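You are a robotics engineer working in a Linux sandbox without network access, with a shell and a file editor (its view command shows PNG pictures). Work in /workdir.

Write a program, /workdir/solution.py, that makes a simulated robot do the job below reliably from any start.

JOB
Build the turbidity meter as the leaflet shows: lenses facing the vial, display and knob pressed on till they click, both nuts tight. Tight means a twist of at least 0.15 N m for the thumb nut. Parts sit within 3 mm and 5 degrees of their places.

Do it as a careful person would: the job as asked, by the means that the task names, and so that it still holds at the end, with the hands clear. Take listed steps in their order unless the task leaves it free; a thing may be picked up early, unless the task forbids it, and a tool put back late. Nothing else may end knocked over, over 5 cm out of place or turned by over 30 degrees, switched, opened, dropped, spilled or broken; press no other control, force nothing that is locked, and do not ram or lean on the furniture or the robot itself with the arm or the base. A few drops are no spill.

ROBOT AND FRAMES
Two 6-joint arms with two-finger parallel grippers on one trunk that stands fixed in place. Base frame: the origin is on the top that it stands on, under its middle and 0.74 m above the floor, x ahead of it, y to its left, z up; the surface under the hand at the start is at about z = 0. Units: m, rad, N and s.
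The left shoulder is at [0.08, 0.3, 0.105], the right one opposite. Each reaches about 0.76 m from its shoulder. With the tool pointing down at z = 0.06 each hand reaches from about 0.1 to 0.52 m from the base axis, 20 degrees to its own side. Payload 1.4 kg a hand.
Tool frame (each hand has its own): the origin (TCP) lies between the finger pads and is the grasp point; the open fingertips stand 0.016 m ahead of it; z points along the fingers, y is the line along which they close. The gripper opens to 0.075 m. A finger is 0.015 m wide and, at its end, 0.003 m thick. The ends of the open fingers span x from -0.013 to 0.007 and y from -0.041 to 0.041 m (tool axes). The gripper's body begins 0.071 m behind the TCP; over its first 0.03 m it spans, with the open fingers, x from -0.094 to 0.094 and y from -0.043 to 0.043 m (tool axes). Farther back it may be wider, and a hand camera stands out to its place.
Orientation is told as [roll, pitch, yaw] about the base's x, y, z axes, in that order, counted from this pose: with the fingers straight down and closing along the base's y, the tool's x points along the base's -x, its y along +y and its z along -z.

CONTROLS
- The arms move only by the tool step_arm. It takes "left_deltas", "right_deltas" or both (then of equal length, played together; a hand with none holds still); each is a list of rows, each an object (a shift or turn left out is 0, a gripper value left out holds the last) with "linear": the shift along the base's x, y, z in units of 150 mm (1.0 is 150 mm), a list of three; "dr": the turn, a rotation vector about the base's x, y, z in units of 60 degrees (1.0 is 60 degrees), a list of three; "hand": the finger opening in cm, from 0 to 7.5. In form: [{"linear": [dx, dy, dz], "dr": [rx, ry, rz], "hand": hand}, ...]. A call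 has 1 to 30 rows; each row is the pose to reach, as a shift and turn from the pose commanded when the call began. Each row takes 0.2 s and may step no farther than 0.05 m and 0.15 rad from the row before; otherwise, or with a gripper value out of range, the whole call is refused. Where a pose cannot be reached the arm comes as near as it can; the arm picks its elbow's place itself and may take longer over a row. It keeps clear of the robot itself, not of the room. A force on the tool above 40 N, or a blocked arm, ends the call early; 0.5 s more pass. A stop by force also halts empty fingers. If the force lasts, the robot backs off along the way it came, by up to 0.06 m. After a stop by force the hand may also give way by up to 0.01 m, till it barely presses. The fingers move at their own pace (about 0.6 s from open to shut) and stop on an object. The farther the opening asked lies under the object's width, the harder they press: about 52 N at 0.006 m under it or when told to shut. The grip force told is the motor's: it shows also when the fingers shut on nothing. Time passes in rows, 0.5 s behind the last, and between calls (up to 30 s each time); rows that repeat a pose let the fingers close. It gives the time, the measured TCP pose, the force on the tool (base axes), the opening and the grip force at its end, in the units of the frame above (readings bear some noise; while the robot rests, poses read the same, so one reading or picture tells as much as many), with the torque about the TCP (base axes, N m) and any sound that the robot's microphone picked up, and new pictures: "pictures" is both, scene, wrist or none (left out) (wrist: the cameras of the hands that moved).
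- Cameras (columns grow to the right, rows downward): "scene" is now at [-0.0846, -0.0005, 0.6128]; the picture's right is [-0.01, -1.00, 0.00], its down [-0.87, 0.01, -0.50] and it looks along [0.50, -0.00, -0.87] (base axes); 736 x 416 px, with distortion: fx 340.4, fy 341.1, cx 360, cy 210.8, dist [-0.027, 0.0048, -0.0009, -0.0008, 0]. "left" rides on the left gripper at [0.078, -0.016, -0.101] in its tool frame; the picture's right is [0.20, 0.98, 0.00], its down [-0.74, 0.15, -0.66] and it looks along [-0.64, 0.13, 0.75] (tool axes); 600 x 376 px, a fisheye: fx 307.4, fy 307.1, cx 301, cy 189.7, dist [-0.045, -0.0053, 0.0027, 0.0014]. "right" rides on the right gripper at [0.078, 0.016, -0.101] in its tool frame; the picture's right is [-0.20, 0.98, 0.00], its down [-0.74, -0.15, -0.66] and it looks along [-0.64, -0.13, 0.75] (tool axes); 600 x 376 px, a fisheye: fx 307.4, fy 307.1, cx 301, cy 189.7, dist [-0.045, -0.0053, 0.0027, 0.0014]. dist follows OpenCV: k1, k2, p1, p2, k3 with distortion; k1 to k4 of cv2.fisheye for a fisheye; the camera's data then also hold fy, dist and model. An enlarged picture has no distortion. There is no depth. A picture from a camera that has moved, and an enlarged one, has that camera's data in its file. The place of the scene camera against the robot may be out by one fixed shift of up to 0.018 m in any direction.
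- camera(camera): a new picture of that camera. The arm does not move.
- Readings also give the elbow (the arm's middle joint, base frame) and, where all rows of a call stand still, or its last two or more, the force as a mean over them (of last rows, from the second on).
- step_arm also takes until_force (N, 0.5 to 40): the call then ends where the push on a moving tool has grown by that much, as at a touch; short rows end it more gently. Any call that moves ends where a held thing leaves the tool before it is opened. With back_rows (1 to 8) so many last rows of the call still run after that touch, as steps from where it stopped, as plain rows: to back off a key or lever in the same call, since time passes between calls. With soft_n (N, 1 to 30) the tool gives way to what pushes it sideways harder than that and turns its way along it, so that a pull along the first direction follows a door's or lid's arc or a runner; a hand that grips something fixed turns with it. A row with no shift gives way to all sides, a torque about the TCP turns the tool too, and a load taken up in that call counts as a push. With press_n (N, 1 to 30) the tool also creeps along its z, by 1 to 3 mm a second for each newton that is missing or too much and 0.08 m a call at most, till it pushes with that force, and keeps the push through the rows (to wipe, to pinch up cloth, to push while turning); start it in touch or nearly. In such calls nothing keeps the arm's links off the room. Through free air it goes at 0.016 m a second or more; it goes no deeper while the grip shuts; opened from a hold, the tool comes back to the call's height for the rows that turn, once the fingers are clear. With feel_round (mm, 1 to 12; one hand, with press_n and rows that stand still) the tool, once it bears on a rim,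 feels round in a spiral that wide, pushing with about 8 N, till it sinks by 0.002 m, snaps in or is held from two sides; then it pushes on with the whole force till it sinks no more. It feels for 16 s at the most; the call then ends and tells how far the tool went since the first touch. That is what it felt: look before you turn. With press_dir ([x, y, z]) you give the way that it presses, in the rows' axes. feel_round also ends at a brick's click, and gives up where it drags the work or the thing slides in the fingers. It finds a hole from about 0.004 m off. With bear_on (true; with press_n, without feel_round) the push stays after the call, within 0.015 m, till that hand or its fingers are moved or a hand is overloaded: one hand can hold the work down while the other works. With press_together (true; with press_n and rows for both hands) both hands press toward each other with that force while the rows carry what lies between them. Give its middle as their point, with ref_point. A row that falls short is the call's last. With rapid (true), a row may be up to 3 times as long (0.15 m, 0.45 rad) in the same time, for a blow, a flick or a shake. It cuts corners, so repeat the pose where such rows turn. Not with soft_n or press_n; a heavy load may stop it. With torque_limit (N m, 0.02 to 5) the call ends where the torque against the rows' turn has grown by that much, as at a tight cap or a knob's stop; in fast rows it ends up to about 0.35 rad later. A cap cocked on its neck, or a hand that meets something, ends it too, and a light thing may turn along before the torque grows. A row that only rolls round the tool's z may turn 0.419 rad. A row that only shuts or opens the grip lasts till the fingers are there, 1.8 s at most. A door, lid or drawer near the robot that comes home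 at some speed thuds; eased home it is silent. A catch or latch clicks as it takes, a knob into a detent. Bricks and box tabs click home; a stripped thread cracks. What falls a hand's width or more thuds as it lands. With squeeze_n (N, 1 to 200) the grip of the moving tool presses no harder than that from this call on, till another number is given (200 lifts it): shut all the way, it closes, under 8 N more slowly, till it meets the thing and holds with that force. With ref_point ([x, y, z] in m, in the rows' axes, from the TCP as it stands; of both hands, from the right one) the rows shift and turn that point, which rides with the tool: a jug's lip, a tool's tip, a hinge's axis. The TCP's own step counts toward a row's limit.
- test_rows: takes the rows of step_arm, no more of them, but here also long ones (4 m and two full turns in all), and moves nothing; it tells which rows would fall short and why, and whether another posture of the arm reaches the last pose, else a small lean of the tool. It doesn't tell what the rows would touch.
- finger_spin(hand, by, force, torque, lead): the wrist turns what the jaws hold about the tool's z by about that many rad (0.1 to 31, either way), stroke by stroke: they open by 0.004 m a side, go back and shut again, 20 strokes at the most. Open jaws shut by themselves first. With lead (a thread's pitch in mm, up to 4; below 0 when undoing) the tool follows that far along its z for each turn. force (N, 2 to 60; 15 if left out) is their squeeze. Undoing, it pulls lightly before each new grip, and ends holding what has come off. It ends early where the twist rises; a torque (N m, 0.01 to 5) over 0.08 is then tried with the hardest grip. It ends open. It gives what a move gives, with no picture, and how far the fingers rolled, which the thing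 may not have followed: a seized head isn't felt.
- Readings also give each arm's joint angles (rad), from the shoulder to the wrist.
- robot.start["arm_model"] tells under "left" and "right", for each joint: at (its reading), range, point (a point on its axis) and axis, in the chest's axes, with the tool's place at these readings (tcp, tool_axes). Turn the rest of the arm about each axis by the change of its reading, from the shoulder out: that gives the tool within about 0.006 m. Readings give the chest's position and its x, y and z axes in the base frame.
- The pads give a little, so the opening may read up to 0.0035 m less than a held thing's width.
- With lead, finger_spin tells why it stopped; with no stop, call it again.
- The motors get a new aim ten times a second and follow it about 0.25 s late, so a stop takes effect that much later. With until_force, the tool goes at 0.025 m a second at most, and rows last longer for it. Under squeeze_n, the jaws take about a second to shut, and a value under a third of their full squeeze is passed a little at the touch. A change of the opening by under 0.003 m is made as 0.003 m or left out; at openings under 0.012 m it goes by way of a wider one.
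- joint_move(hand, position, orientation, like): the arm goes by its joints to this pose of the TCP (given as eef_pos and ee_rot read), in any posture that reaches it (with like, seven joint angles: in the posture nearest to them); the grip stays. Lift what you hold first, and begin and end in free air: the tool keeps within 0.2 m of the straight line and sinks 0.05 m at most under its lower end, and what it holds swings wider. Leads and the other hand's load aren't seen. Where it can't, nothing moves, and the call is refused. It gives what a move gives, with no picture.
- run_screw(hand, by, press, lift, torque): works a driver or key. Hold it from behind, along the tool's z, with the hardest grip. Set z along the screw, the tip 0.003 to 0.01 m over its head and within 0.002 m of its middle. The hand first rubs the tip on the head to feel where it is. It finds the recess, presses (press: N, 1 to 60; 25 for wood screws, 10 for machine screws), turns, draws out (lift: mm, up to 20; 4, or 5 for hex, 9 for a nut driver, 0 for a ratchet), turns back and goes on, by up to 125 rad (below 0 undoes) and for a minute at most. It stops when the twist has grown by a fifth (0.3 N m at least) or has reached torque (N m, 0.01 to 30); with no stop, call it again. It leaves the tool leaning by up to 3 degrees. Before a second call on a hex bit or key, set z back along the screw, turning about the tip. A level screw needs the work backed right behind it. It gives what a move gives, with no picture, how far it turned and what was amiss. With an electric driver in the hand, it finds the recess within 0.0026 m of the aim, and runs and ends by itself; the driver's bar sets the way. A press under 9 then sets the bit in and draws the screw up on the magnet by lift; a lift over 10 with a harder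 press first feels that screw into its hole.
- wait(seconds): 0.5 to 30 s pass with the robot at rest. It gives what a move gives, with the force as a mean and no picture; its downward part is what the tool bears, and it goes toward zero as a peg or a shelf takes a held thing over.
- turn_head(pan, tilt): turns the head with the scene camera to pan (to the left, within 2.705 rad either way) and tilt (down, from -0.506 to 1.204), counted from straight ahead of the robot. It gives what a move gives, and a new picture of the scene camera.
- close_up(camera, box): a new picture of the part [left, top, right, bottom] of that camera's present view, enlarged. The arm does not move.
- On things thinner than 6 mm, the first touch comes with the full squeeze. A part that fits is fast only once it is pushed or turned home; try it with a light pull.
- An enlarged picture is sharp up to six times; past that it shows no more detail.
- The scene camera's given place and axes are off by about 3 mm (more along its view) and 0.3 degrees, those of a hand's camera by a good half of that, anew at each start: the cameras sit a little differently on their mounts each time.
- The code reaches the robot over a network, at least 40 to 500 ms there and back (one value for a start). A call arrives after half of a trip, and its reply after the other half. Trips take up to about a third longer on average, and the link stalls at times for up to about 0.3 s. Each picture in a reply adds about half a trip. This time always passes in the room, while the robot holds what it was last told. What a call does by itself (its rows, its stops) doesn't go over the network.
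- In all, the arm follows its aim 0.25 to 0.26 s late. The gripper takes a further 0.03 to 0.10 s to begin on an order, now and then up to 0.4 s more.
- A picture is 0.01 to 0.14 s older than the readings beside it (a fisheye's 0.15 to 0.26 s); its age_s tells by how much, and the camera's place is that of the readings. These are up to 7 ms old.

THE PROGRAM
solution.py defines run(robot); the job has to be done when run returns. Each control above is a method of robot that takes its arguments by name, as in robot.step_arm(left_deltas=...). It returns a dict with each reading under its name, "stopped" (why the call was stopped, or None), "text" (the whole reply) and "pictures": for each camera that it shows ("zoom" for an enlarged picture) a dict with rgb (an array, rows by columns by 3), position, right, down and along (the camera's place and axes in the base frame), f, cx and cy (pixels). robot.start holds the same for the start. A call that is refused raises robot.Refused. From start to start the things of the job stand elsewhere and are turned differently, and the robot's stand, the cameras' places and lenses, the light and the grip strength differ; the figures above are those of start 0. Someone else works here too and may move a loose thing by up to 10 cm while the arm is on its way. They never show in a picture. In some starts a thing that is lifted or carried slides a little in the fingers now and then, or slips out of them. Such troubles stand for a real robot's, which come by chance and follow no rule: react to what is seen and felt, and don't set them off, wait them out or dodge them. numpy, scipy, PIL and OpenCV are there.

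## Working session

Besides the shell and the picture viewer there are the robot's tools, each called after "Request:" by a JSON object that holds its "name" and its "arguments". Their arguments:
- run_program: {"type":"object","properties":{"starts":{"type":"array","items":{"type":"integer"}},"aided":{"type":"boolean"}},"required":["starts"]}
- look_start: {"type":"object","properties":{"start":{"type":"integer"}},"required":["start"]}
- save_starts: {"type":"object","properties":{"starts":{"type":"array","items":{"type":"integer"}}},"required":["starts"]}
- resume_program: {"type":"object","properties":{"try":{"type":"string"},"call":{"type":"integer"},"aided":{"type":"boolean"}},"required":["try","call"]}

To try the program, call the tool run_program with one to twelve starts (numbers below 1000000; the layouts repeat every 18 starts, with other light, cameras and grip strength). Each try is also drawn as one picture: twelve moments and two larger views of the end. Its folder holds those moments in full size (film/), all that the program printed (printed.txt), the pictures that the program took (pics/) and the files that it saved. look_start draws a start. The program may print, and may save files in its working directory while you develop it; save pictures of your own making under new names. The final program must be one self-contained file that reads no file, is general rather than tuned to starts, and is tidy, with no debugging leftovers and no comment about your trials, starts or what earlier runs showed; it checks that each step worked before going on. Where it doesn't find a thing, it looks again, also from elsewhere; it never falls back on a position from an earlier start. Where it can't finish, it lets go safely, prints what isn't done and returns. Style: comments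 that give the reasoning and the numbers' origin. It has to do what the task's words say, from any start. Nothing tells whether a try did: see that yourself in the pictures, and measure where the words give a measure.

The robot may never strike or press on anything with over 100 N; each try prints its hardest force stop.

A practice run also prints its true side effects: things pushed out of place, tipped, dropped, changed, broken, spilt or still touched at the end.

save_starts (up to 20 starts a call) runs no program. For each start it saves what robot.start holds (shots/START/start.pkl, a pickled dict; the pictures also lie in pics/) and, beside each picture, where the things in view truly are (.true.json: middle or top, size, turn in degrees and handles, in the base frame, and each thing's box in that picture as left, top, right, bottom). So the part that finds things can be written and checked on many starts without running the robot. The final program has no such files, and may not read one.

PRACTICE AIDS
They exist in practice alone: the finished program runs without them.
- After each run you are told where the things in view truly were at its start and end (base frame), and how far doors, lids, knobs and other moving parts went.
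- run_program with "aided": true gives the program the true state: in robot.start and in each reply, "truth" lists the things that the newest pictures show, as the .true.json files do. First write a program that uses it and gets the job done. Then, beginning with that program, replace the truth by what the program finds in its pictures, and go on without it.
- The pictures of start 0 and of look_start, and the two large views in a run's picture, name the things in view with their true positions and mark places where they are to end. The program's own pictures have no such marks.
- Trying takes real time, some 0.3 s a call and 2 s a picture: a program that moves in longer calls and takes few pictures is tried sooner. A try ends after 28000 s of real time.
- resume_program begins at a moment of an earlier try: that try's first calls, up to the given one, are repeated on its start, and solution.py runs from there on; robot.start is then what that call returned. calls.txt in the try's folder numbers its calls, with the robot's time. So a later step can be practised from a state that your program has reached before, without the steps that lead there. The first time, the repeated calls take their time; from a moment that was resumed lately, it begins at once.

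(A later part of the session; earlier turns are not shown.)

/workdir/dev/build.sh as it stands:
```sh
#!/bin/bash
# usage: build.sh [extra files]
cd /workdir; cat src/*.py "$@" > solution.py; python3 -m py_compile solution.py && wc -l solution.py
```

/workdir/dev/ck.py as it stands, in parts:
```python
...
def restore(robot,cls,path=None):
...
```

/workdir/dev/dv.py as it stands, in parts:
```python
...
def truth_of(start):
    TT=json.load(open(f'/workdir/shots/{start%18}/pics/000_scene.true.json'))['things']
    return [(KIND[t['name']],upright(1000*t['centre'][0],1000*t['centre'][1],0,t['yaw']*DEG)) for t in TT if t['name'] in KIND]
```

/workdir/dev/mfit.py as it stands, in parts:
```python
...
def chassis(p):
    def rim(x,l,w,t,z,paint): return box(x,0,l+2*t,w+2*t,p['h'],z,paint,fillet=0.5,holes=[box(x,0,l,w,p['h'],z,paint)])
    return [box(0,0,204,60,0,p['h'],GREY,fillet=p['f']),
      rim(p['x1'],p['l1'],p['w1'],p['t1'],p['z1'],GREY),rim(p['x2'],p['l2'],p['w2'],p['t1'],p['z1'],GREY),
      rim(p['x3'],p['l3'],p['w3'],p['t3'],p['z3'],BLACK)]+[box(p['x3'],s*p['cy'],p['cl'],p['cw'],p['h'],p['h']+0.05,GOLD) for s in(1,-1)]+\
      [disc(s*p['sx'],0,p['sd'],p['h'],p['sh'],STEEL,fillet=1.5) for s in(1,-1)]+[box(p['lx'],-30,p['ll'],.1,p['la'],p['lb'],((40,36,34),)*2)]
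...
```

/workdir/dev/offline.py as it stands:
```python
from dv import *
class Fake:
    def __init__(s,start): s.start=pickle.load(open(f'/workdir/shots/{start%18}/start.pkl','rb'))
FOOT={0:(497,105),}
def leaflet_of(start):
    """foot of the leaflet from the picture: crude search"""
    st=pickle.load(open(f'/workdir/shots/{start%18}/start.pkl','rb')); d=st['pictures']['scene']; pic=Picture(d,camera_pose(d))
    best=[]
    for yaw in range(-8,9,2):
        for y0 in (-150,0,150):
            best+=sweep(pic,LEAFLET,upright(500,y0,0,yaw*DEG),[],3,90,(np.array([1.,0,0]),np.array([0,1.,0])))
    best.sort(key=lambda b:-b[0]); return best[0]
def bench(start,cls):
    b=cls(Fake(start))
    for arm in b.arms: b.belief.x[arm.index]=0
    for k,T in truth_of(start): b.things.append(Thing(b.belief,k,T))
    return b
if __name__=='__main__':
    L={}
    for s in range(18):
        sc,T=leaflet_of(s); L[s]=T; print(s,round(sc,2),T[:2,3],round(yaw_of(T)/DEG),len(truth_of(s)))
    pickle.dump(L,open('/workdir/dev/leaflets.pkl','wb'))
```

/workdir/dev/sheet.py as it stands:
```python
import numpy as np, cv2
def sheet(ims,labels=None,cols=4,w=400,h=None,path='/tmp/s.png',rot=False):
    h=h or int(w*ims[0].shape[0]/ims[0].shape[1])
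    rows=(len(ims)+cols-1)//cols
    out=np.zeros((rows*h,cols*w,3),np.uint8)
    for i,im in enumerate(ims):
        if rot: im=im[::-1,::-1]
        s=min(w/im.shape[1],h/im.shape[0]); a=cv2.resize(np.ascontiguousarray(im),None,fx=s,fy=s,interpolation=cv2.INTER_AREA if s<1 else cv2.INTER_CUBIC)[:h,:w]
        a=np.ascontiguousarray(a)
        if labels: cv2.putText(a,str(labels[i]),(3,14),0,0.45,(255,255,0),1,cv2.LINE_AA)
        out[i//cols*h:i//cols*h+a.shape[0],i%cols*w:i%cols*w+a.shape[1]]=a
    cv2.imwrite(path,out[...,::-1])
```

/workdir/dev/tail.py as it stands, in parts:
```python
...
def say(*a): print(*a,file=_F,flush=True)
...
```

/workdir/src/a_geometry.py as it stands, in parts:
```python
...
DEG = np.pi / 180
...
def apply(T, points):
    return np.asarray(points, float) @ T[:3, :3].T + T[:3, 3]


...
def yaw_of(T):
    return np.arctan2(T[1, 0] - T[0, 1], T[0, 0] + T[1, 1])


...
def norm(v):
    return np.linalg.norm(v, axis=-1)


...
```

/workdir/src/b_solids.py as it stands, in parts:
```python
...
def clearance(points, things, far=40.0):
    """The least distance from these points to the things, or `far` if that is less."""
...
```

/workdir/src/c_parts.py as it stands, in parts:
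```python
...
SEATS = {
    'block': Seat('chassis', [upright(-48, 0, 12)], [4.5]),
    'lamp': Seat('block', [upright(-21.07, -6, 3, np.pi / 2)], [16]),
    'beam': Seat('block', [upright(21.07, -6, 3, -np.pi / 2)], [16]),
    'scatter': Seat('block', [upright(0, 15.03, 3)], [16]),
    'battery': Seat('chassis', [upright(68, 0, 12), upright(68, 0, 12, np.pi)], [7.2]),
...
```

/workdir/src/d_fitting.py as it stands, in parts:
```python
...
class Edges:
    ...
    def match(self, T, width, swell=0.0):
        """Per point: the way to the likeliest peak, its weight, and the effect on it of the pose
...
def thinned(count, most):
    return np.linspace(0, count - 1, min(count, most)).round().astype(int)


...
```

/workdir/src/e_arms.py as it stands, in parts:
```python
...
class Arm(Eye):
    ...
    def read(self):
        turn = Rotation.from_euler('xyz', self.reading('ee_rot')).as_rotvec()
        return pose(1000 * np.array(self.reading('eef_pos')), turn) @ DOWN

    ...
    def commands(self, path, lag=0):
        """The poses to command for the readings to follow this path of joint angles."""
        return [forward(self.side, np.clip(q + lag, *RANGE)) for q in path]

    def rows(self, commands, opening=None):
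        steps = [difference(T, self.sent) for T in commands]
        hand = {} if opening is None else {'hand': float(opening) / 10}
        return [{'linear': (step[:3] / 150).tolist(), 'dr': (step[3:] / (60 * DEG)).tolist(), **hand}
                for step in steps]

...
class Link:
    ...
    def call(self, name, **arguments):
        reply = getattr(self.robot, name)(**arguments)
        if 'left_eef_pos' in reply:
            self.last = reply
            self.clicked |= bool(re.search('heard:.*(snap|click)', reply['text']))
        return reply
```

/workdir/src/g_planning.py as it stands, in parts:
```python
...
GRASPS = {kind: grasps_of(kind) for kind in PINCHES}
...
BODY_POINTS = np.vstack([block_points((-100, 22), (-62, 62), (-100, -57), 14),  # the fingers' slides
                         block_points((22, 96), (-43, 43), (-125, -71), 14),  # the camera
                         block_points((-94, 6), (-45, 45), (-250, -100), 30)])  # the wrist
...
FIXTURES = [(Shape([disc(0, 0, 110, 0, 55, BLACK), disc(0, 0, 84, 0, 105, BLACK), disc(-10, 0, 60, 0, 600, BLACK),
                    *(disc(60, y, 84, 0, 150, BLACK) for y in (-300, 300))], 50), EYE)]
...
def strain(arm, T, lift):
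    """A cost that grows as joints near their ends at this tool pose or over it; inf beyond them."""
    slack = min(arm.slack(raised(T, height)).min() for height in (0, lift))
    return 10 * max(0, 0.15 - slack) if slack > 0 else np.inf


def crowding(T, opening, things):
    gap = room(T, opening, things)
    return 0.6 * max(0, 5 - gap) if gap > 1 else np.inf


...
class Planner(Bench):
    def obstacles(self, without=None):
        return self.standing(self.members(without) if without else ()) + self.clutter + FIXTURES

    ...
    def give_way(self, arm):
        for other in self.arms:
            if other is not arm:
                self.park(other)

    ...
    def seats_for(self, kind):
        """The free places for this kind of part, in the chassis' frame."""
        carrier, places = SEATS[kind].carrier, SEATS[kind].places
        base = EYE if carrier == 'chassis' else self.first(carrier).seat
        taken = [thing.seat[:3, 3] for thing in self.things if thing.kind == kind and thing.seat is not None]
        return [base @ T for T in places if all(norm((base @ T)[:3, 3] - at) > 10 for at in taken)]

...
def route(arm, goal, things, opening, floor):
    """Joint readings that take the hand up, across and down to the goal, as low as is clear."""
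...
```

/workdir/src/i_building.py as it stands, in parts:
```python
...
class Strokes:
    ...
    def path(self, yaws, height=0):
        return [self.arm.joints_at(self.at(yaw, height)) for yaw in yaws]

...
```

```bash
cd /workdir; sed -n 35,78p dev/e3.py | cut -c1-220; grep -nE -A3 "feel_round" runs/010_start10/log.txt | cut -c1-260 | head -60
```

```text
        thing=next(t for t in b.loose if t.kind==k.rstrip('2')); arm,g,flip=choose(b,thing,k); say('=====',k,arm.side)
        b.pick(arm,thing,g); arm.grip[1,3]=0 if k!='cover' else arm.grip[1,3]
        arm.go(raised(arm.tool,12))
        b.measure_grip(arm,[arm.photo(apply(arm.grip,outline_of(thing.shape)*1.3))]); say('grip',dv(difference(arm.grip,inverse(g.T))))
        entry=SE[k][2]; goal=lambda h,x=0,y=0: b.chassis.T@upright(x,y,h)@seat_of(b,k)@upright(yaw=flip)@inverse(arm.grip)
        over=lambda: dv(difference(inverse(b.chassis.T)@arm.tool@arm.grip,seat_of(b,k)@upright(yaw=flip)))
        b.chassis.loosen(1,0.5)
        if k=='cover':
            b.travel(arm,goal(entry+10,0,65)); look_insert(b,arm,thing,k,flip); b.come_to(arm,goal(entry+6,0,55),1); look_insert(b,arm,thing,k,flip)
            b.come_to(arm,goal(entry+6),1); b.come_to(arm,goal(entry-8),1); entry=16
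        else:
            b.travel(arm,goal(entry+15)); look_insert(b,arm,thing,k,flip)
            b.come_to(arm,goal(entry+4),1); look_insert(b,arm,thing,k,flip)
        a=rng.uniform(0,6.28); off=(2.2 if k not in('cover','vial','hood') else 1.0)*np.array([np.cos(a),np.sin(a)])
        b.come_to(arm,goal(entry+3,*off),0.8); say('  OVER before',over())
        arm.go(goal(entry-4,*off),stride=4); say('  OVER touch',over(),'entry',entry)
        down=[0,0,-1]
        if over()[2]>entry-1.8 or k.startswith('nut'):
            arm.play([arm.read]*3,press_n=10,feel_round=4,press_dir=down); say('  OVER felt',over())
        if k.startswith('nut'):
            arm.photo(apply(arm.grip,outline_of(thing.shape)*2))
            for i in range(4):
                r=arm.command('finger_spin',hand=arm.side,by=20,torque=0.25,lead=1.0); say('  OVER spun',over()); tell_truth(b,['nut','chassis'])
                arm.photo(apply(arm.grip,outline_of(thing.shape)*2))
                if r['stopped'] or 'tight' in r['text']: break
        else:
            if over()[2]>3: arm.go(goal(-2),stride=5); say('  OVER down',over())
            n={'display':30,'knob':30}.get(k,8)
            arm.play([arm.read]*(12 if n>10 else 5),press_n=n,press_dir=down); say('  OVER pressed',over())
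            for i in range(3):
                F=arm.reading('wrist_force')[2]
                if F<3: break
                arm.play([raised(arm.read,min(F,30)*0.9)])
            arm.play([arm.read],g.width+6)
        thing.seat=seat_of(b,k)@upright(yaw=flip); arm.held=None
        arm.go(raised(arm.tool,32)); b.chassis.loosen(1.5,1)
        b.observe(arm,[arm.photo()],b.chassis)
        C=inverse(arm.tool)@b.chassis.T
        f=locate([arm.photo(apply(C@thing.seat,outline_of(thing.shape)*1.3))],thing.shape,C@thing.seat,spread([1,1,3],[2,2,2],C),b.scene(arm,thing),reach=4)
        say('   SEATED',k,dv(difference(inverse(C)@f.T,thing.seat)))
      except Exception:
        say(traceback.format_exc()); break
    for arm in b.arms: b.park(arm)
    tell_truth(b)
40:#30 t=74 step r n=3 [112.7 -59.4  45.7] F [0.6 0.5 9.3] Tz -0.01 w 45.1 52.6 {'press_n': 10, 'feel_round': 4, 'press_dir': [0, 0, -1]} 
41-      TEXT the right tool went since the first touch: [0.0015, -0.0014, -0.0041]
42-      KEYS {'the right tool went since the first touch': [0.0015, -0.0014, -0.0041]}
43-  OVER felt [-0.21  0.55 -0.36  1.51 -1.34 -0.05]
--
91:#61 t=146 step l n=3 [  87.8 -103.6   79.7] F [ 0.7 -1.7  9.5] Tz -0.02 w 18.7 52.7 {'press_n': 10, 'feel_round': 4, 'press_dir': [0, 0, -1]} 
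92-      TEXT the left tool went since the first touch: [0.0004, -0.0002, -0.0006]
93-      KEYS {'the left tool went since the first touch': [0.0004, -0.0002, -0.0006]}
94-  OVER felt [-1.37 -5.41 14.4  -4.2   2.21  0.15]
--
138:#90 t=182 step l n=3 [126.5 -99.   61.4] F [-0.3  0.4 -1. ] Tz -0.01 w 19.0 52.9 {'press_n': 10, 'feel_round': 4, 'press_dir': [0, 0, -1]} stopped in row 3 (left hand): it sank and bears again, or is held from two sides; the commanded pose is now the measu
139-      TEXT the left tool went since the first touch: [0.0002, 0.0009, -0.0144] | stopped in row 3 (left hand): it sank and bears again, or is held from two sides; the commanded pose is now the measured one
140-      KEYS {'stopped in row 3 (left hand)': 'it sank and bears again, or is held from two sides; the commanded pose is now the measured one', 'the left tool went since the first touch': [0.0002, 0.0009, -0.0144]}
141-  OVER felt [-0.66  0.31  0.85 -1.03 -0.61 -0.06]
--
185:#118 t=223 step l n=3 [104.8 -79.2  60.4] F [ 0.1  0.3 -0.1] Tz -0.01 w 7.0 52.4 {'press_n': 10, 'feel_round': 4, 'press_dir': [0, 0, -1]} stopped in row 3 (left hand): it sank and bears again, or is held from two sides; the commanded pose is now the measu
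186-      TEXT the left tool went since the first touch: [0.0004, 0.0012, -0.0147] | stopped in row 3 (left hand): it sank and bears again, or is held from two sides; the commanded pose is now the measured one
187-      KEYS {'stopped in row 3 (left hand)': 'it sank and bears again, or is held from two sides; the commanded pose is now the measured one', 'the left tool went since the first touch': [0.0004, 0.0012, -0.0147]}
188-  OVER felt [-1.82  0.09  0.62 -0.04  0.31 -0.3 ]
```

```bash
cd /workdir; f=runs/021_start3/log.txt; n=$(grep -n "===== board" $f | head -1 | cut -d: -f1); sed -n "$((n+60)),+130p" $f | grep -E "DIP|BOTTOM|TROUBLE|fit" | cut -c1-150 | head -50; for s in 1 5 11 15 0 14; do f=runs/021_start$s/log.txt; echo "-- $s"; awk '/=====/{if(k)printf "%s:%d ",k,n; k=$2;n=0} /DIP/{n++} END{print k":"n}' $f; done
```

```text
  DIP [ 0.88 -0.37  4.45 -0.76 -1.09  0.01] aim [-2.01 -0.78 -0.52] gate 4.5 beyond 9 F [1.0, 0.4, 0.0]
  DIP [ 0.93  0.29  4.03 -0.82 -0.97  0.12] aim [-2.66 -0.08 -0.53] gate 4.5 beyond 9 F [-0.5, 0.3, 0.5]
  DIP [-1.79  0.86  6.04 -0.73 -0.45  0.01] aim [-3.34  0.23 -0.6 ] gate 4.5 beyond 9 F [-0.4, 1.0, 5.0]
  DIP [ 0.49  0.57  4.61 -0.82 -0.84  0.06] aim [-2.39  0.19 -0.61] gate 4.5 beyond 9 F [0.5, 0.1, 0.1]
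  DIP [-2.09  0.33  6.1  -0.64 -0.55  0.06] aim [-3.4  -0.07 -0.65] gate 4.5 beyond 9 F [0.0, 0.9, 2.7]
   fit144 group q=0.74 n=305 d [ 0.45 -0.83 -0.15 -0.05  0.04  0.21] sd [0.18 0.08 0.29 0.11 0.14 0.06] 0.1s
   fit145 board q=0.81 n=260 d [-0.33 -0.05  0.52  0.    0.05 -0.03] sd [0.24 0.07 0.29 0.19 0.39 0.13] 0.0s
   fit146 board q=0.82 n=260 d [-0.65 -0.11  0.96  0.04 -0.01 -0.05] sd [0.31 0.07 0.38 0.2  0.45 0.13] 0.1s
  DIP [-0.48  1.86  5.27 -0.42 -0.72  0.13] aim [-2.62 -0.03 -0.68] gate 4.5 beyond 9 F [-0.6, 0.1, 1.3]
  DIP [ 0.41  0.12  3.9  -0.58 -1.06 -0.1 ] aim [-2.82 -0.91 -0.76] gate 4.5 beyond 9 F [0.5, 0.7, -0.1]
  DIP [-1.73  0.98  5.41 -0.48 -0.6  -0.11] aim [-3.55 -0.74 -0.7 ] gate 4.5 beyond 9 F [0.4, 0.5, 4.2]
  DIP [ 0.83  0.17  2.77 -0.57 -1.16 -0.12] aim [-2.99 -1.09 -0.63] gate 4.5 beyond 9 F [-0.9, -1.4, -1.3]
  DIP [-3.62  0.77  5.28 -0.48 -0.31 -0.13] aim [-3.97 -0.95 -0.56] gate 4.5 beyond 9 F [0.2, 3.2, 4.7]
  DIP [ 0.91 -0.62  3.55 -0.67 -1.15 -0.14] aim [-2.28 -1.17 -0.48] gate 4.5 beyond 9 F [0.1, -0.3, 0.2]
  DIP [ 0.73  0.15  4.14 -0.67 -1.15 -0.08] aim [-3.3  -0.56 -0.4 ] gate 4.5 beyond 9 F [0.3, 0.0, 0.1]
  DIP [-2.61  0.69  5.5  -0.46 -0.58 -0.14] aim [-4.22 -0.41 -0.35] gate 4.5 beyond 9 F [0.7, 2.5, 3.4]
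   fit147 group q=0.72 n=291 d [-0.    0.54  0.47 -0.14  0.06  0.02] sd [0.18 0.07 0.3  0.11 0.15 0.07] 0.1s
   fit148 board q=0.80 n=260 d [-0.12 -0.07  0.12  0.13  0.02  0.05] sd [0.24 0.07 0.29 0.19 0.38 0.13] 0.0s
   fit149 board q=0.80 n=260 d [-0.21 -0.09  0.24  0.15  0.01  0.05] sd [0.31 0.07 0.39 0.2  0.44 0.14] 0.2s
  DIP [-0.38  0.32  5.11 -0.48 -0.97  0.03] aim [-3.13 -0.59 -0.27] gate 4.5 beyond 9 F [0.7, -0.1, 0.8]
  DIP [ 0.03  0.12  4.86 -0.58 -1.03  0.14] aim [-3.59 -0.74 -0.29] gate 4.5 beyond 9 F [0.3, 0.6, 0.0]
  DIP [-1.21 -0.03  5.5  -0.52 -0.86  0.08] aim [-4.21 -0.69 -0.37] gate 4.5 beyond 9 F [-0.4, 1.1, 3.6]
  DIP [-0.09  0.51  4.8  -0.57 -1.13  0.08] aim [-3.28  0.25 -0.42] gate 4.5 beyond 9 F [0.3, -0.9, -0.4]
  DIP [-0.16 -0.17  4.4  -0.56 -1.08  0.08] aim [-2.95 -1.66 -0.46] gate 4.5 beyond 9 F [-0.2, -0.6, 0.1]
  DIP [ 0.41 -0.91  3.88 -0.55 -1.13  0.07] aim [-2.73 -2.28 -0.51] gate 4.5 beyond 9 F [0.6, 0.3, 0.2]
  DIP [-0.89  0.93  5.44 -0.45 -0.67  0.19] aim [-3.06 -0.05 -0.55] gate 4.5 beyond 9 F [1.2, 1.2, 4.7]
TROUBLE the board does not go in
TROUBLE there is no place for the board
TROUBLE there is no place for the board
TROUBLE there is no place for the board
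TROUBLE there is no place for the board
TROUBLE there is no place for the board
TROUBLE there is no place for the board
TROUBLE there is no place for the board
TROUBLE there is no place for the board
TROUBLE there is no place for the board
-- 1
block:2 lamp:2 beam:2 scatter:2 battery:4 board:2 display:2 cover:3 nut:3 nut:0 nut:2 vial:3 knob:3 hood:2
-- 5
block:0 block:5 lamp:8 beam:2 scatter:0 scatter:2 battery:3 board:5 display:12 cover:2 nut:2 nut:2 vial:3 knob:2 hood:1
-- 11
block:0 block:2 lamp:3 beam:2 scatter:2 battery:3 board:2 display:0 display:10 cover:3 nut:2 nut:3 vial:3 knob:7 hood:1
-- 15
block:2 lamp:0 lamp:2 beam:2 scatter:3 battery:2 board:2 display:3 cover:1 nut:2 nut:2 vial:0 vial:0 vial:0 vial:0 vial:0 vial:3 knob:2 hood:1
-- 0
block:2 lamp:2 beam:2 scatter:2 battery:2 board:2 display:31
-- 14
block:2 lamp:2 beam:2 scatter:3 battery:0 battery:3 board:10 display:31
```

```bash
cd /workdir; python3 - <<'E'
import re,glob,numpy as np
for d in sorted(glob.glob('runs/021_*')+glob.glob('runs/017_*')):
    L=open(d+'/log.txt').read().split('\n')
    fz=[];dips=[]
    for i,l in enumerate(L):
        m=re.match(r'#\d+ t=\d+ step (\w) n=(\d+) \[(.*?)\] F \[(.*?)\] Tz \S+ w (\S+) (\S+)',l)
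        if m and float(m[6])<2: fz.append(np.array(m[4].split(),float))
        m=re.match(r'\s+DIP \[(.*?)\] aim \[(.*?)\] gate (\S+) beyond (\S+) F \[(.*?)\]',l)
        if m and ' -5. ' in ' '+m[2]+' ':
            at=np.array(m[1].split(),float); dips.append((at[2]-float(m[3])+float(m[4]),float(m[5].split(',')[2])))
    fz=np.array(fz)
    print(d[5:],'free |F| p50/p95/max',np.percentile(np.abs(fz[:,2]),[50,95,100]).round(1),'lat',np.percentile(np.hypot(*fz[:,:2].T),[50,95,100]).round(1),' '.join(f'{a:.0f}:{b:.1f}' for a,b in dips))
E
```

```text
017_start0 free |F| p50/p95/max [0.8 2.7 3.4] lat [1.5 4.1 5.5] 9:10.1
017_start12 free |F| p50/p95/max [0.5 2.1 3.4] lat [0.9 3.1 5. ] 9:8.8 9:4.2 8:5.8 8:6.1 7:4.2 10:6.6 8:5.5 8:4.1 1:0.5 6:3.1 10:7.2 10:6.7
017_start2 free |F| p50/p95/max [0.6 1.9 2.9] lat [1.1 3.7 5.5] 9:5.0 8:4.9 9:5.7 9:3.7 6:4.8 9:6.7 8:6.1 9:7.5 9:5.4 1:0.0 2:-0.2 10:6.6
017_start8 free |F| p50/p95/max [0.5 1.7 3.4] lat [0.9 3.2 5.9] 9:6.7 10:6.8 9:7.4 9:7.0 7:2.9 9:4.9 9:7.0 9:4.8 8:5.8 11:3.5 9:7.8
021_start0 free |F| p50/p95/max [0.6 2.  3.3] lat [1.  3.2 3.9] 9:6.0 8:8.8 8:6.8 8:5.9 8:5.2 9:6.3 8:5.7
021_start1 free |F| p50/p95/max [0.5 1.4 3.5] lat [1.  2.5 4.7] 8:7.9 8:7.6 8:7.4 9:5.1 7:3.5 10:4.1 10:8.5 8:4.2 7:5.7 9:7.8 9:6.1
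021_start10 free |F| p50/p95/max [0.8 2.  2.9] lat [1.1 2.9 3.4] 9:6.0 9:6.8 8:3.5
021_start11 free |F| p50/p95/max [0.5 1.7 4. ] lat [0.9 3.2 4.5] 9:6.1 9:8.2 8:5.0 10:6.0 7:7.5 9:7.3 9:7.7 9:6.3 8:3.9 10:5.6 9:7.6
021_start14 free |F| p50/p95/max [0.6 2.1 3.2] lat [1.  3.2 4.8] 9:6.9 9:8.4 8:5.7 8:7.9 8:6.8 8:4.7 8:5.1
021_start15 free |F| p50/p95/max [0.5 2.1 4.9] lat [0.8 3.5 4.9] 10:10.5 8:9.2 8:8.1 8:4.6 8:7.8 9:11.5 8:9.7 9:8.9 9:7.9 9:9.4 10:10.5
021_start3 free |F| p50/p95/max [0.5 2.3 3.4] lat [0.9 3.2 4.7] 9:6.9 8:5.3 9:6.3 9:5.9 8:3.5 7:0.7
021_start5 free |F| p50/p95/max [0.5 1.6 3.2] lat [0.9 2.8 4.3] 8:5.5 8:3.1 8:8.1 8:4.6 7:3.1 9:4.8 8:7.0 8:5.3 9:5.5 9:6.0 9:6.9
```

```bash
cd /workdir; f=runs/021_start10/log.txt; grep -nE "FOUND|=====|TROUBLE|CHECKPOINT" $f | cut -c1-420 | head -20; grep -n "test_rows" runs/021_start10/calls.txt | wc -l;  grep -n "test_rows" runs/021_start10/calls.txt | head -5 | cut -c1-300; cat dev/dv.py dev/plantest.py; ls shots
```

```text
77:FOUND [('chassis', [167.6, -72.7, 2.7]), ('block', [115.2, 33.2, 26.6]), ('lamp', [231.3, 156.9, -53.0]), ('beam', [332.9, 150.8, -72.1]), ('scatter', [204.3, 214.5, -89.0]), ('battery', [264.7, 211.7, -77.7]), ('board', [311.1, -213.4, -29.5]), ('display', [271.7, -288.1, 153.8]), ('cover', [355.8, -19.5, -99.5]), ('nut', [209.3, -286.2, -0.1]), ('nut', [201.9, -367.3, 0.0]), ('vial', [410.0, 137.5, 4.2]), ('knob
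79:CHECKPOINT 0 call 36
80:===== block right width 46 pitch 20 cost 6.4 
118:CHECKPOINT 1 call 85
121:===== lamp left width 20 pitch 0 cost 1.5 
164:CHECKPOINT 2 call 116
165:===== beam left width 20 pitch 0 cost 1.5 
206:CHECKPOINT 3 call 146
209:TROUBLE no hand can take the scatter to its seat
215:TROUBLE no hand can take the scatter to its seat
221:TROUBLE no hand can take the scatter to its seat
227:TROUBLE no hand can take the scatter to its seat
233:TROUBLE no hand can take the scatter to its seat
239:TROUBLE no hand can take the scatter to its seat
245:TROUBLE no hand can take the scatter to its seat
251:TROUBLE no hand can take the scatter to its seat
257:TROUBLE no hand can take the scatter to its seat
263:TROUBLE no hand can take the scatter to its seat
229
37:37 89.1 s test_rows
38:38 89.6 s test_rows
39:39 89.8 s test_rows
40:40 90.3 s test_rows
41:41 90.9 s test_rows
"""Development helpers: loads src/* into this namespace."""
import sys, glob, pickle, json, time, os
sys.path.insert(0,'/workdir/dev')
for _f in sorted(glob.glob('/workdir/src/*.py')): exec(compile(open(_f).read(),_f,'exec'))
from sheet import sheet
np.set_printoptions(precision=2,suppress=True,linewidth=170)
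def read_pose(rd,h):
    T=np.eye(4); T[:3,:3]=Rotation.from_euler('xyz',rd[h+'_ee_rot']).as_matrix()@np.diag([-1.,1,-1]); T[:3,3]=1000*np.array(rd[h+'_eef_pos']); return T
def overlay(pic,items,others=(),crop=True,up=1,gamma=0.75):
    im=(255*(pic.rgb/255.)**gamma).astype(np.uint8)
    if up!=1: im=cv2.resize(im,None,fx=up,fy=up,interpolation=cv2.INTER_CUBIC)
    P=[]
    for k,(shape,T) in enumerate(items):
        e=Edges(pic,shape,T,list(others)+[it for j,it in enumerate(items) if j!=k],pic.pixel_size(T[:3,3]),most=900)
        if not len(e.points): continue
        e.noise=np.maximum(0.5,np.hypot(.12,e.vague)/pic.pixel_size(T[:3,3])); e.trace(level_for(pic,T[:3,3],0.12),5); g,w,J=e.match(T,2*np.maximum(e.noise,0.5*e.scale))
        u=(e.pixels+0.5)*up-0.5; P.append(u)
        for p,ww in zip(u,w): cv2.circle(im,tuple((p*16).astype(int)),20,(0,255,0) if ww>0.4 else (255,0,0),-1,cv2.LINE_AA,4)
    if crop and P:
        P=np.vstack(P); a=np.maximum(P.min(0)-15,0).astype(int); b=(P.max(0)+15).astype(int); im=im[a[1]:b[1],a[0]:b[0]]
    return im
def render(pic,things,k=2):
    H,W=pic.rgb.shape[:2]; v,u=np.mgrid[0:H:k,0:W:k]
    rays=unit(np.c_[(np.c_[u.ravel(),v.ravel()]-pic.centre)/pic.f,np.ones(u.size)])@pic.T[:3,:3].T
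    d,c=cast(things,pic.eye,rays); return np.clip(np.exp(c)-DARK,0,255).astype(np.uint8).reshape(*u.shape,3)
KIND={'meter chassis':'chassis','optics block':'block','lamp card':'lamp','beam sensor card':'beam','scatter sensor card':'scatter','main board':'board','battery pack':'battery','display module':'display','meter cover':'cover','thumb nut':'nut','reading knob':'knob','measuring vial':'vial','light hood':'hood'}
def truth_of(start):
    TT=json.load(open(f'/workdir/shots/{start%18}/pics/000_scene.true.json'))['things']
    return [(KIND[t['name']],upright(1000*t['centre'][0],1000*t['centre'][1],0,t['yaw']*DEG)) for t in TT if t['name'] in KIND]
from offline import *
L=pickle.load(open('/workdir/dev/leaflets.pkl','rb'))
for s in map(int,sys.argv[1:]):
    b=bench(s,Planner); b.clutter=[(LEAFLET,L[s])]; out=[]; t0=time.process_time()
    for k in STEPS:
        for n in range(4):
            c=[t for t in b.loose if t.kind==k]
            if not c: out.append(k+':unseen'); break
            m=cheapest([m for m in map(b.plan,c) if m])
            if m is None:
                t=c[0]; ways=list(itertools.product(b.arms,grasps_of(k)))
                out.append(f"{k}:NONE(pick {len(b.takes(t,t.T,ways))})"); t.seat=b.seats_for(k)[0]; break
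            d=f"{k}:{m.arm.side[0]}{m.grasp.pitch or ''}/{m.cost:.0f}"
            if m.seat is not None:
                m.thing.seat=m.seat
                if m.cost>2.5: out.append(d)
                break
            out.append(d+'>'); m.thing.put(m.spot)
    print(s,b.chassis.T[:2,3],round(yaw_of(b.chassis.T)/DEG),f'{time.process_time()-t0:.0f}s',' '.join(out),flush=True)
0
1
10
11
12
13
14
15
16
17
2
3
4
5
6
7
8
9
```

```bash
cd /workdir; cat dev/offline.py; python3 - <<'E'
import sys; sys.path.insert(0,'dev')
from dv import *
for s in range(18):
    T=dict(truth_of(s)); C=T['chassis']
    p=apply(C,[(-91,0,0),(-48,9,0),(91,0,0)])
    print(s,C[:2,3].round(),round(yaw_of(C)/DEG),'stud-',p[0,:2].round(),round(norm(p[0])),'scatter',p[1,:2].round(),round(norm(p[1])),'stud+',p[2,:2].round(),round(norm(p[2])))
E
```

```text
from dv import *
class Fake:
    def __init__(s,start): s.start=pickle.load(open(f'/workdir/shots/{start%18}/start.pkl','rb'))
FOOT={0:(497,105),}
def leaflet_of(start):
    """foot of the leaflet from the picture: crude search"""
    st=pickle.load(open(f'/workdir/shots/{start%18}/start.pkl','rb')); d=st['pictures']['scene']; pic=Picture(d,camera_pose(d))
    best=[]
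    for yaw in range(-8,9,2):
        for y0 in (-150,0,150):
            best+=sweep(pic,LEAFLET,upright(500,y0,0,yaw*DEG),[],3,90,(np.array([1.,0,0]),np.array([0,1.,0])))
    best.sort(key=lambda b:-b[0]); return best[0]
def bench(start,cls):
    b=cls(Fake(start))
    for arm in b.arms: b.belief.x[arm.index]=0
    for k,T in truth_of(start): b.things.append(Thing(b.belief,k,T))
    return b
if __name__=='__main__':
    L={}
    for s in range(18):
        sc,T=leaflet_of(s); L[s]=T; print(s,round(sc,2),T[:2,3],round(yaw_of(T)/DEG),len(truth_of(s)))
    pickle.dump(L,open('/workdir/dev/leaflets.pkl','wb'))
0 [188. 105.] -23 stud- [104. 141.] 175 scatter [147. 132.] 198 stud+ [272.  69.] 280
1 [169.  59.] -173 stud- [259.  70.] 269 scatter [218.  56.] 225 stud+ [79. 48.] 92
2 [252. -18.] 22 stud- [168. -52.] 176 scatter [204. -28.] 206 stud+ [336.  16.] 337
3 [179.  36.] 85 stud- [171. -55.] 180 scatter [166. -11.] 166 stud+ [187. 127.] 226
4 [243. 356.] -105 stud- [267. 444.] 518 scatter [264. 400.] 479 stud+ [219. 268.] 346
5 [192.  17.] -169 stud- [281.  34.] 283 scatter [241.  17.] 241 stud+ [103.  -0.] 103
6 [316.  40.] -84 stud- [306. 131.] 333 scatter [320.  89.] 332 stud+ [326. -51.] 329
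7 [299. 175.] -89 stud- [297. 266.] 399 scatter [307. 223.] 380 stud+ [301.  84.] 312
8 [201. -50.] 162 stud- [288. -78.] 298 scatter [244. -73.] 255 stud+ [114. -22.] 117
9 [157.  82.] -175 stud- [248.  90.] 263 scatter [206.  77.] 220 stud+ [66. 74.] 99
10 [169. -74.] 3 stud- [ 78. -79.] 111 scatter [121. -68.] 138 stud+ [260. -69.] 269
11 [193. -39.] -155 stud- [275.  -1.] 275 scatter [240. -27.] 242 stud+ [111. -77.] 135
12 [238.  70.] 17 stud- [151.  43.] 157 scatter [189.  65.] 200 stud+ [325.  97.] 339
13 [275.  79.] -8 stud- [185.  92.] 206 scatter [229.  95.] 248 stud+ [365.  66.] 371
14 [204.  44.] -165 stud- [292.  68.] 300 scatter [253.  48.] 257 stud+ [116.  20.] 118
15 [ 139. -144.] -6 stud- [  48. -134.] 143 scatter [  92. -130.] 159 stud+ [ 230. -154.] 276
16 [304.  79.] 14 stud- [216.  57.] 223 scatter [255.  76.] 266 stud+ [392. 101.] 405
17 [301. -15.] -83 stud- [290.  75.] 300 scatter [304.  34.] 306 stud+ [ 312. -105.] 329
```

```bash
cd /workdir; echo /workdir/runs/021_start10/ck03.pkl > dev/resume.txt; cat > dev/e9.py <<'E'
def run(robot):
    job,first=restore(robot,Job)
    for kind in ('scatter','vial','hood'):
        thing=job.first(kind)
        if kind=='hood': job.first('cover').seat=SEATS['cover'].places[0]
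        seat=job.seats_for(kind)[0]
        for arm in job.arms:
            job.give_way(arm)
            for g in GRASPS[kind]:
                if kind!='scatter' and g.pitch not in (0,20): continue
                T=job.chassis.T@seat@g.T
                st=strain(arm,T,SEATS[kind].free+6); cr=crowding(T,g.width+6,job.obstacles(thing))
                if st<np.inf:
                    path=route(arm,T,[],0,T[2,3]+30); rows=arm.rows(arm.commands([path[i] for i in thinned(len(path),8)]))
                    txt=job.link.call('test_rows',**{f'{arm.side}_deltas':rows})['text']
                    say(kind,arm.side,g.width,'z',T[:2,2].round(2),'x',T[:2,0].round(2),'strain',round(st,1),'crowd',round(cr,1),'gap',round(clearance(apply(T,BODY_POINTS),FIXTURES,90)),'|',txt.replace('\n',' ')[:(260 if kind=='scatter' else 30)])
E
dev/build.sh dev/tail.py dev/ck.py dev/e9.py; sed -n 144,148p runs/021_start10/calls.txt
```

```text
2107 solution.py
144 225.4 s close_up
145 225.7 s camera
146 227.0 s wait
147 227.3 s test_rows
148 227.5 s test_rows
```

Request:
{"name": "resume_program", "arguments": {"try": "021_start10", "call": 146}}

```text
start 10: the program ran to its end; ended at 290 s after 156 calls; force stops 0; side effects: none; picture: runs/022_start10/film.png
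truly, at the start (base frame, m): meter chassis middle [0.169, -0.074, 0.032], turned 3.0 degrees; optics block middle [0.117, 0.032, 0.01], turned 27.0 degrees; lamp card middle [0.233, 0.156, 0.017], turned -53.0 degrees; beam sensor card middle [0.335, 0.15, 0.017], turned -73.0 degrees; scatter sensor card middle [0.206, 0.213, 0.017], turned -89.0 degrees; main board middle [0.312, -0.214, 0.025], turned -29.0 degrees; battery pack middle [0.266, 0.21, 0.011], turned 102.0 degrees; meter cover middle [0.358, -0.02, 0.023], turned -99.0 degrees; measuring vial middle [0.412, 0.137, 0.031], turned 51.0 degrees; light hood middle [0.267, 0.102, 0.017], turned 115.0 degrees; display module middle [0.274, -0.289, 0.007], turned 154.0 degrees; thumb nut middle [0.211, -0.287, 0.009], turned 168.0 degrees; thumb nut middle [0.204, -0.368, 0.009], turned 52.0 degrees; reading knob middle [0.127, -0.257, 0.009], turned 72.0 degrees; knurled rotor nut middle [0.32, -0.505, 0.007], turned 90.0 degrees; meter leaflet middle [0.572, -0.084, 0.133], turned -91.0 degrees
truly, at the end (base frame, m): meter chassis middle [0.169, -0.074, 0.032], turned 3.0 degrees; optics block middle [0.121, -0.076, 0.022], turned 3.0 degrees; lamp card middle [0.1, -0.083, 0.032], turned 91.0 degrees; beam sensor card middle [0.143, -0.081, 0.032], turned -87.0 degrees; scatter sensor card middle [0.206, 0.213, 0.017], turned -89.0 degrees; main board middle [0.312, -0.214, 0.025], turned -29.0 degrees; battery pack middle [0.266, 0.21, 0.011], turned 102.0 degrees; meter cover middle [0.358, -0.02, 0.023], turned -99.0 degrees; measuring vial middle [0.412, 0.137, 0.031], turned 51.0 degrees; light hood middle [0.267, 0.102, 0.017], turned 115.0 degrees; display module middle [0.274, -0.289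, 0.007], turned 154.0 degrees; thumb nut middle [0.211, -0.287, 0.009], turned 168.0 degrees; thumb nut middle [0.204, -0.368, 0.009], turned 52.0 degrees; reading knob middle [0.127, -0.257, 0.009], turned 72.0 degrees; pump rotor middle [0.225, -0.61, 0.016], turned -84.0 degrees; rotor plate middle [0.23, -0.52, 0.004], turned -95.0 degrees
```

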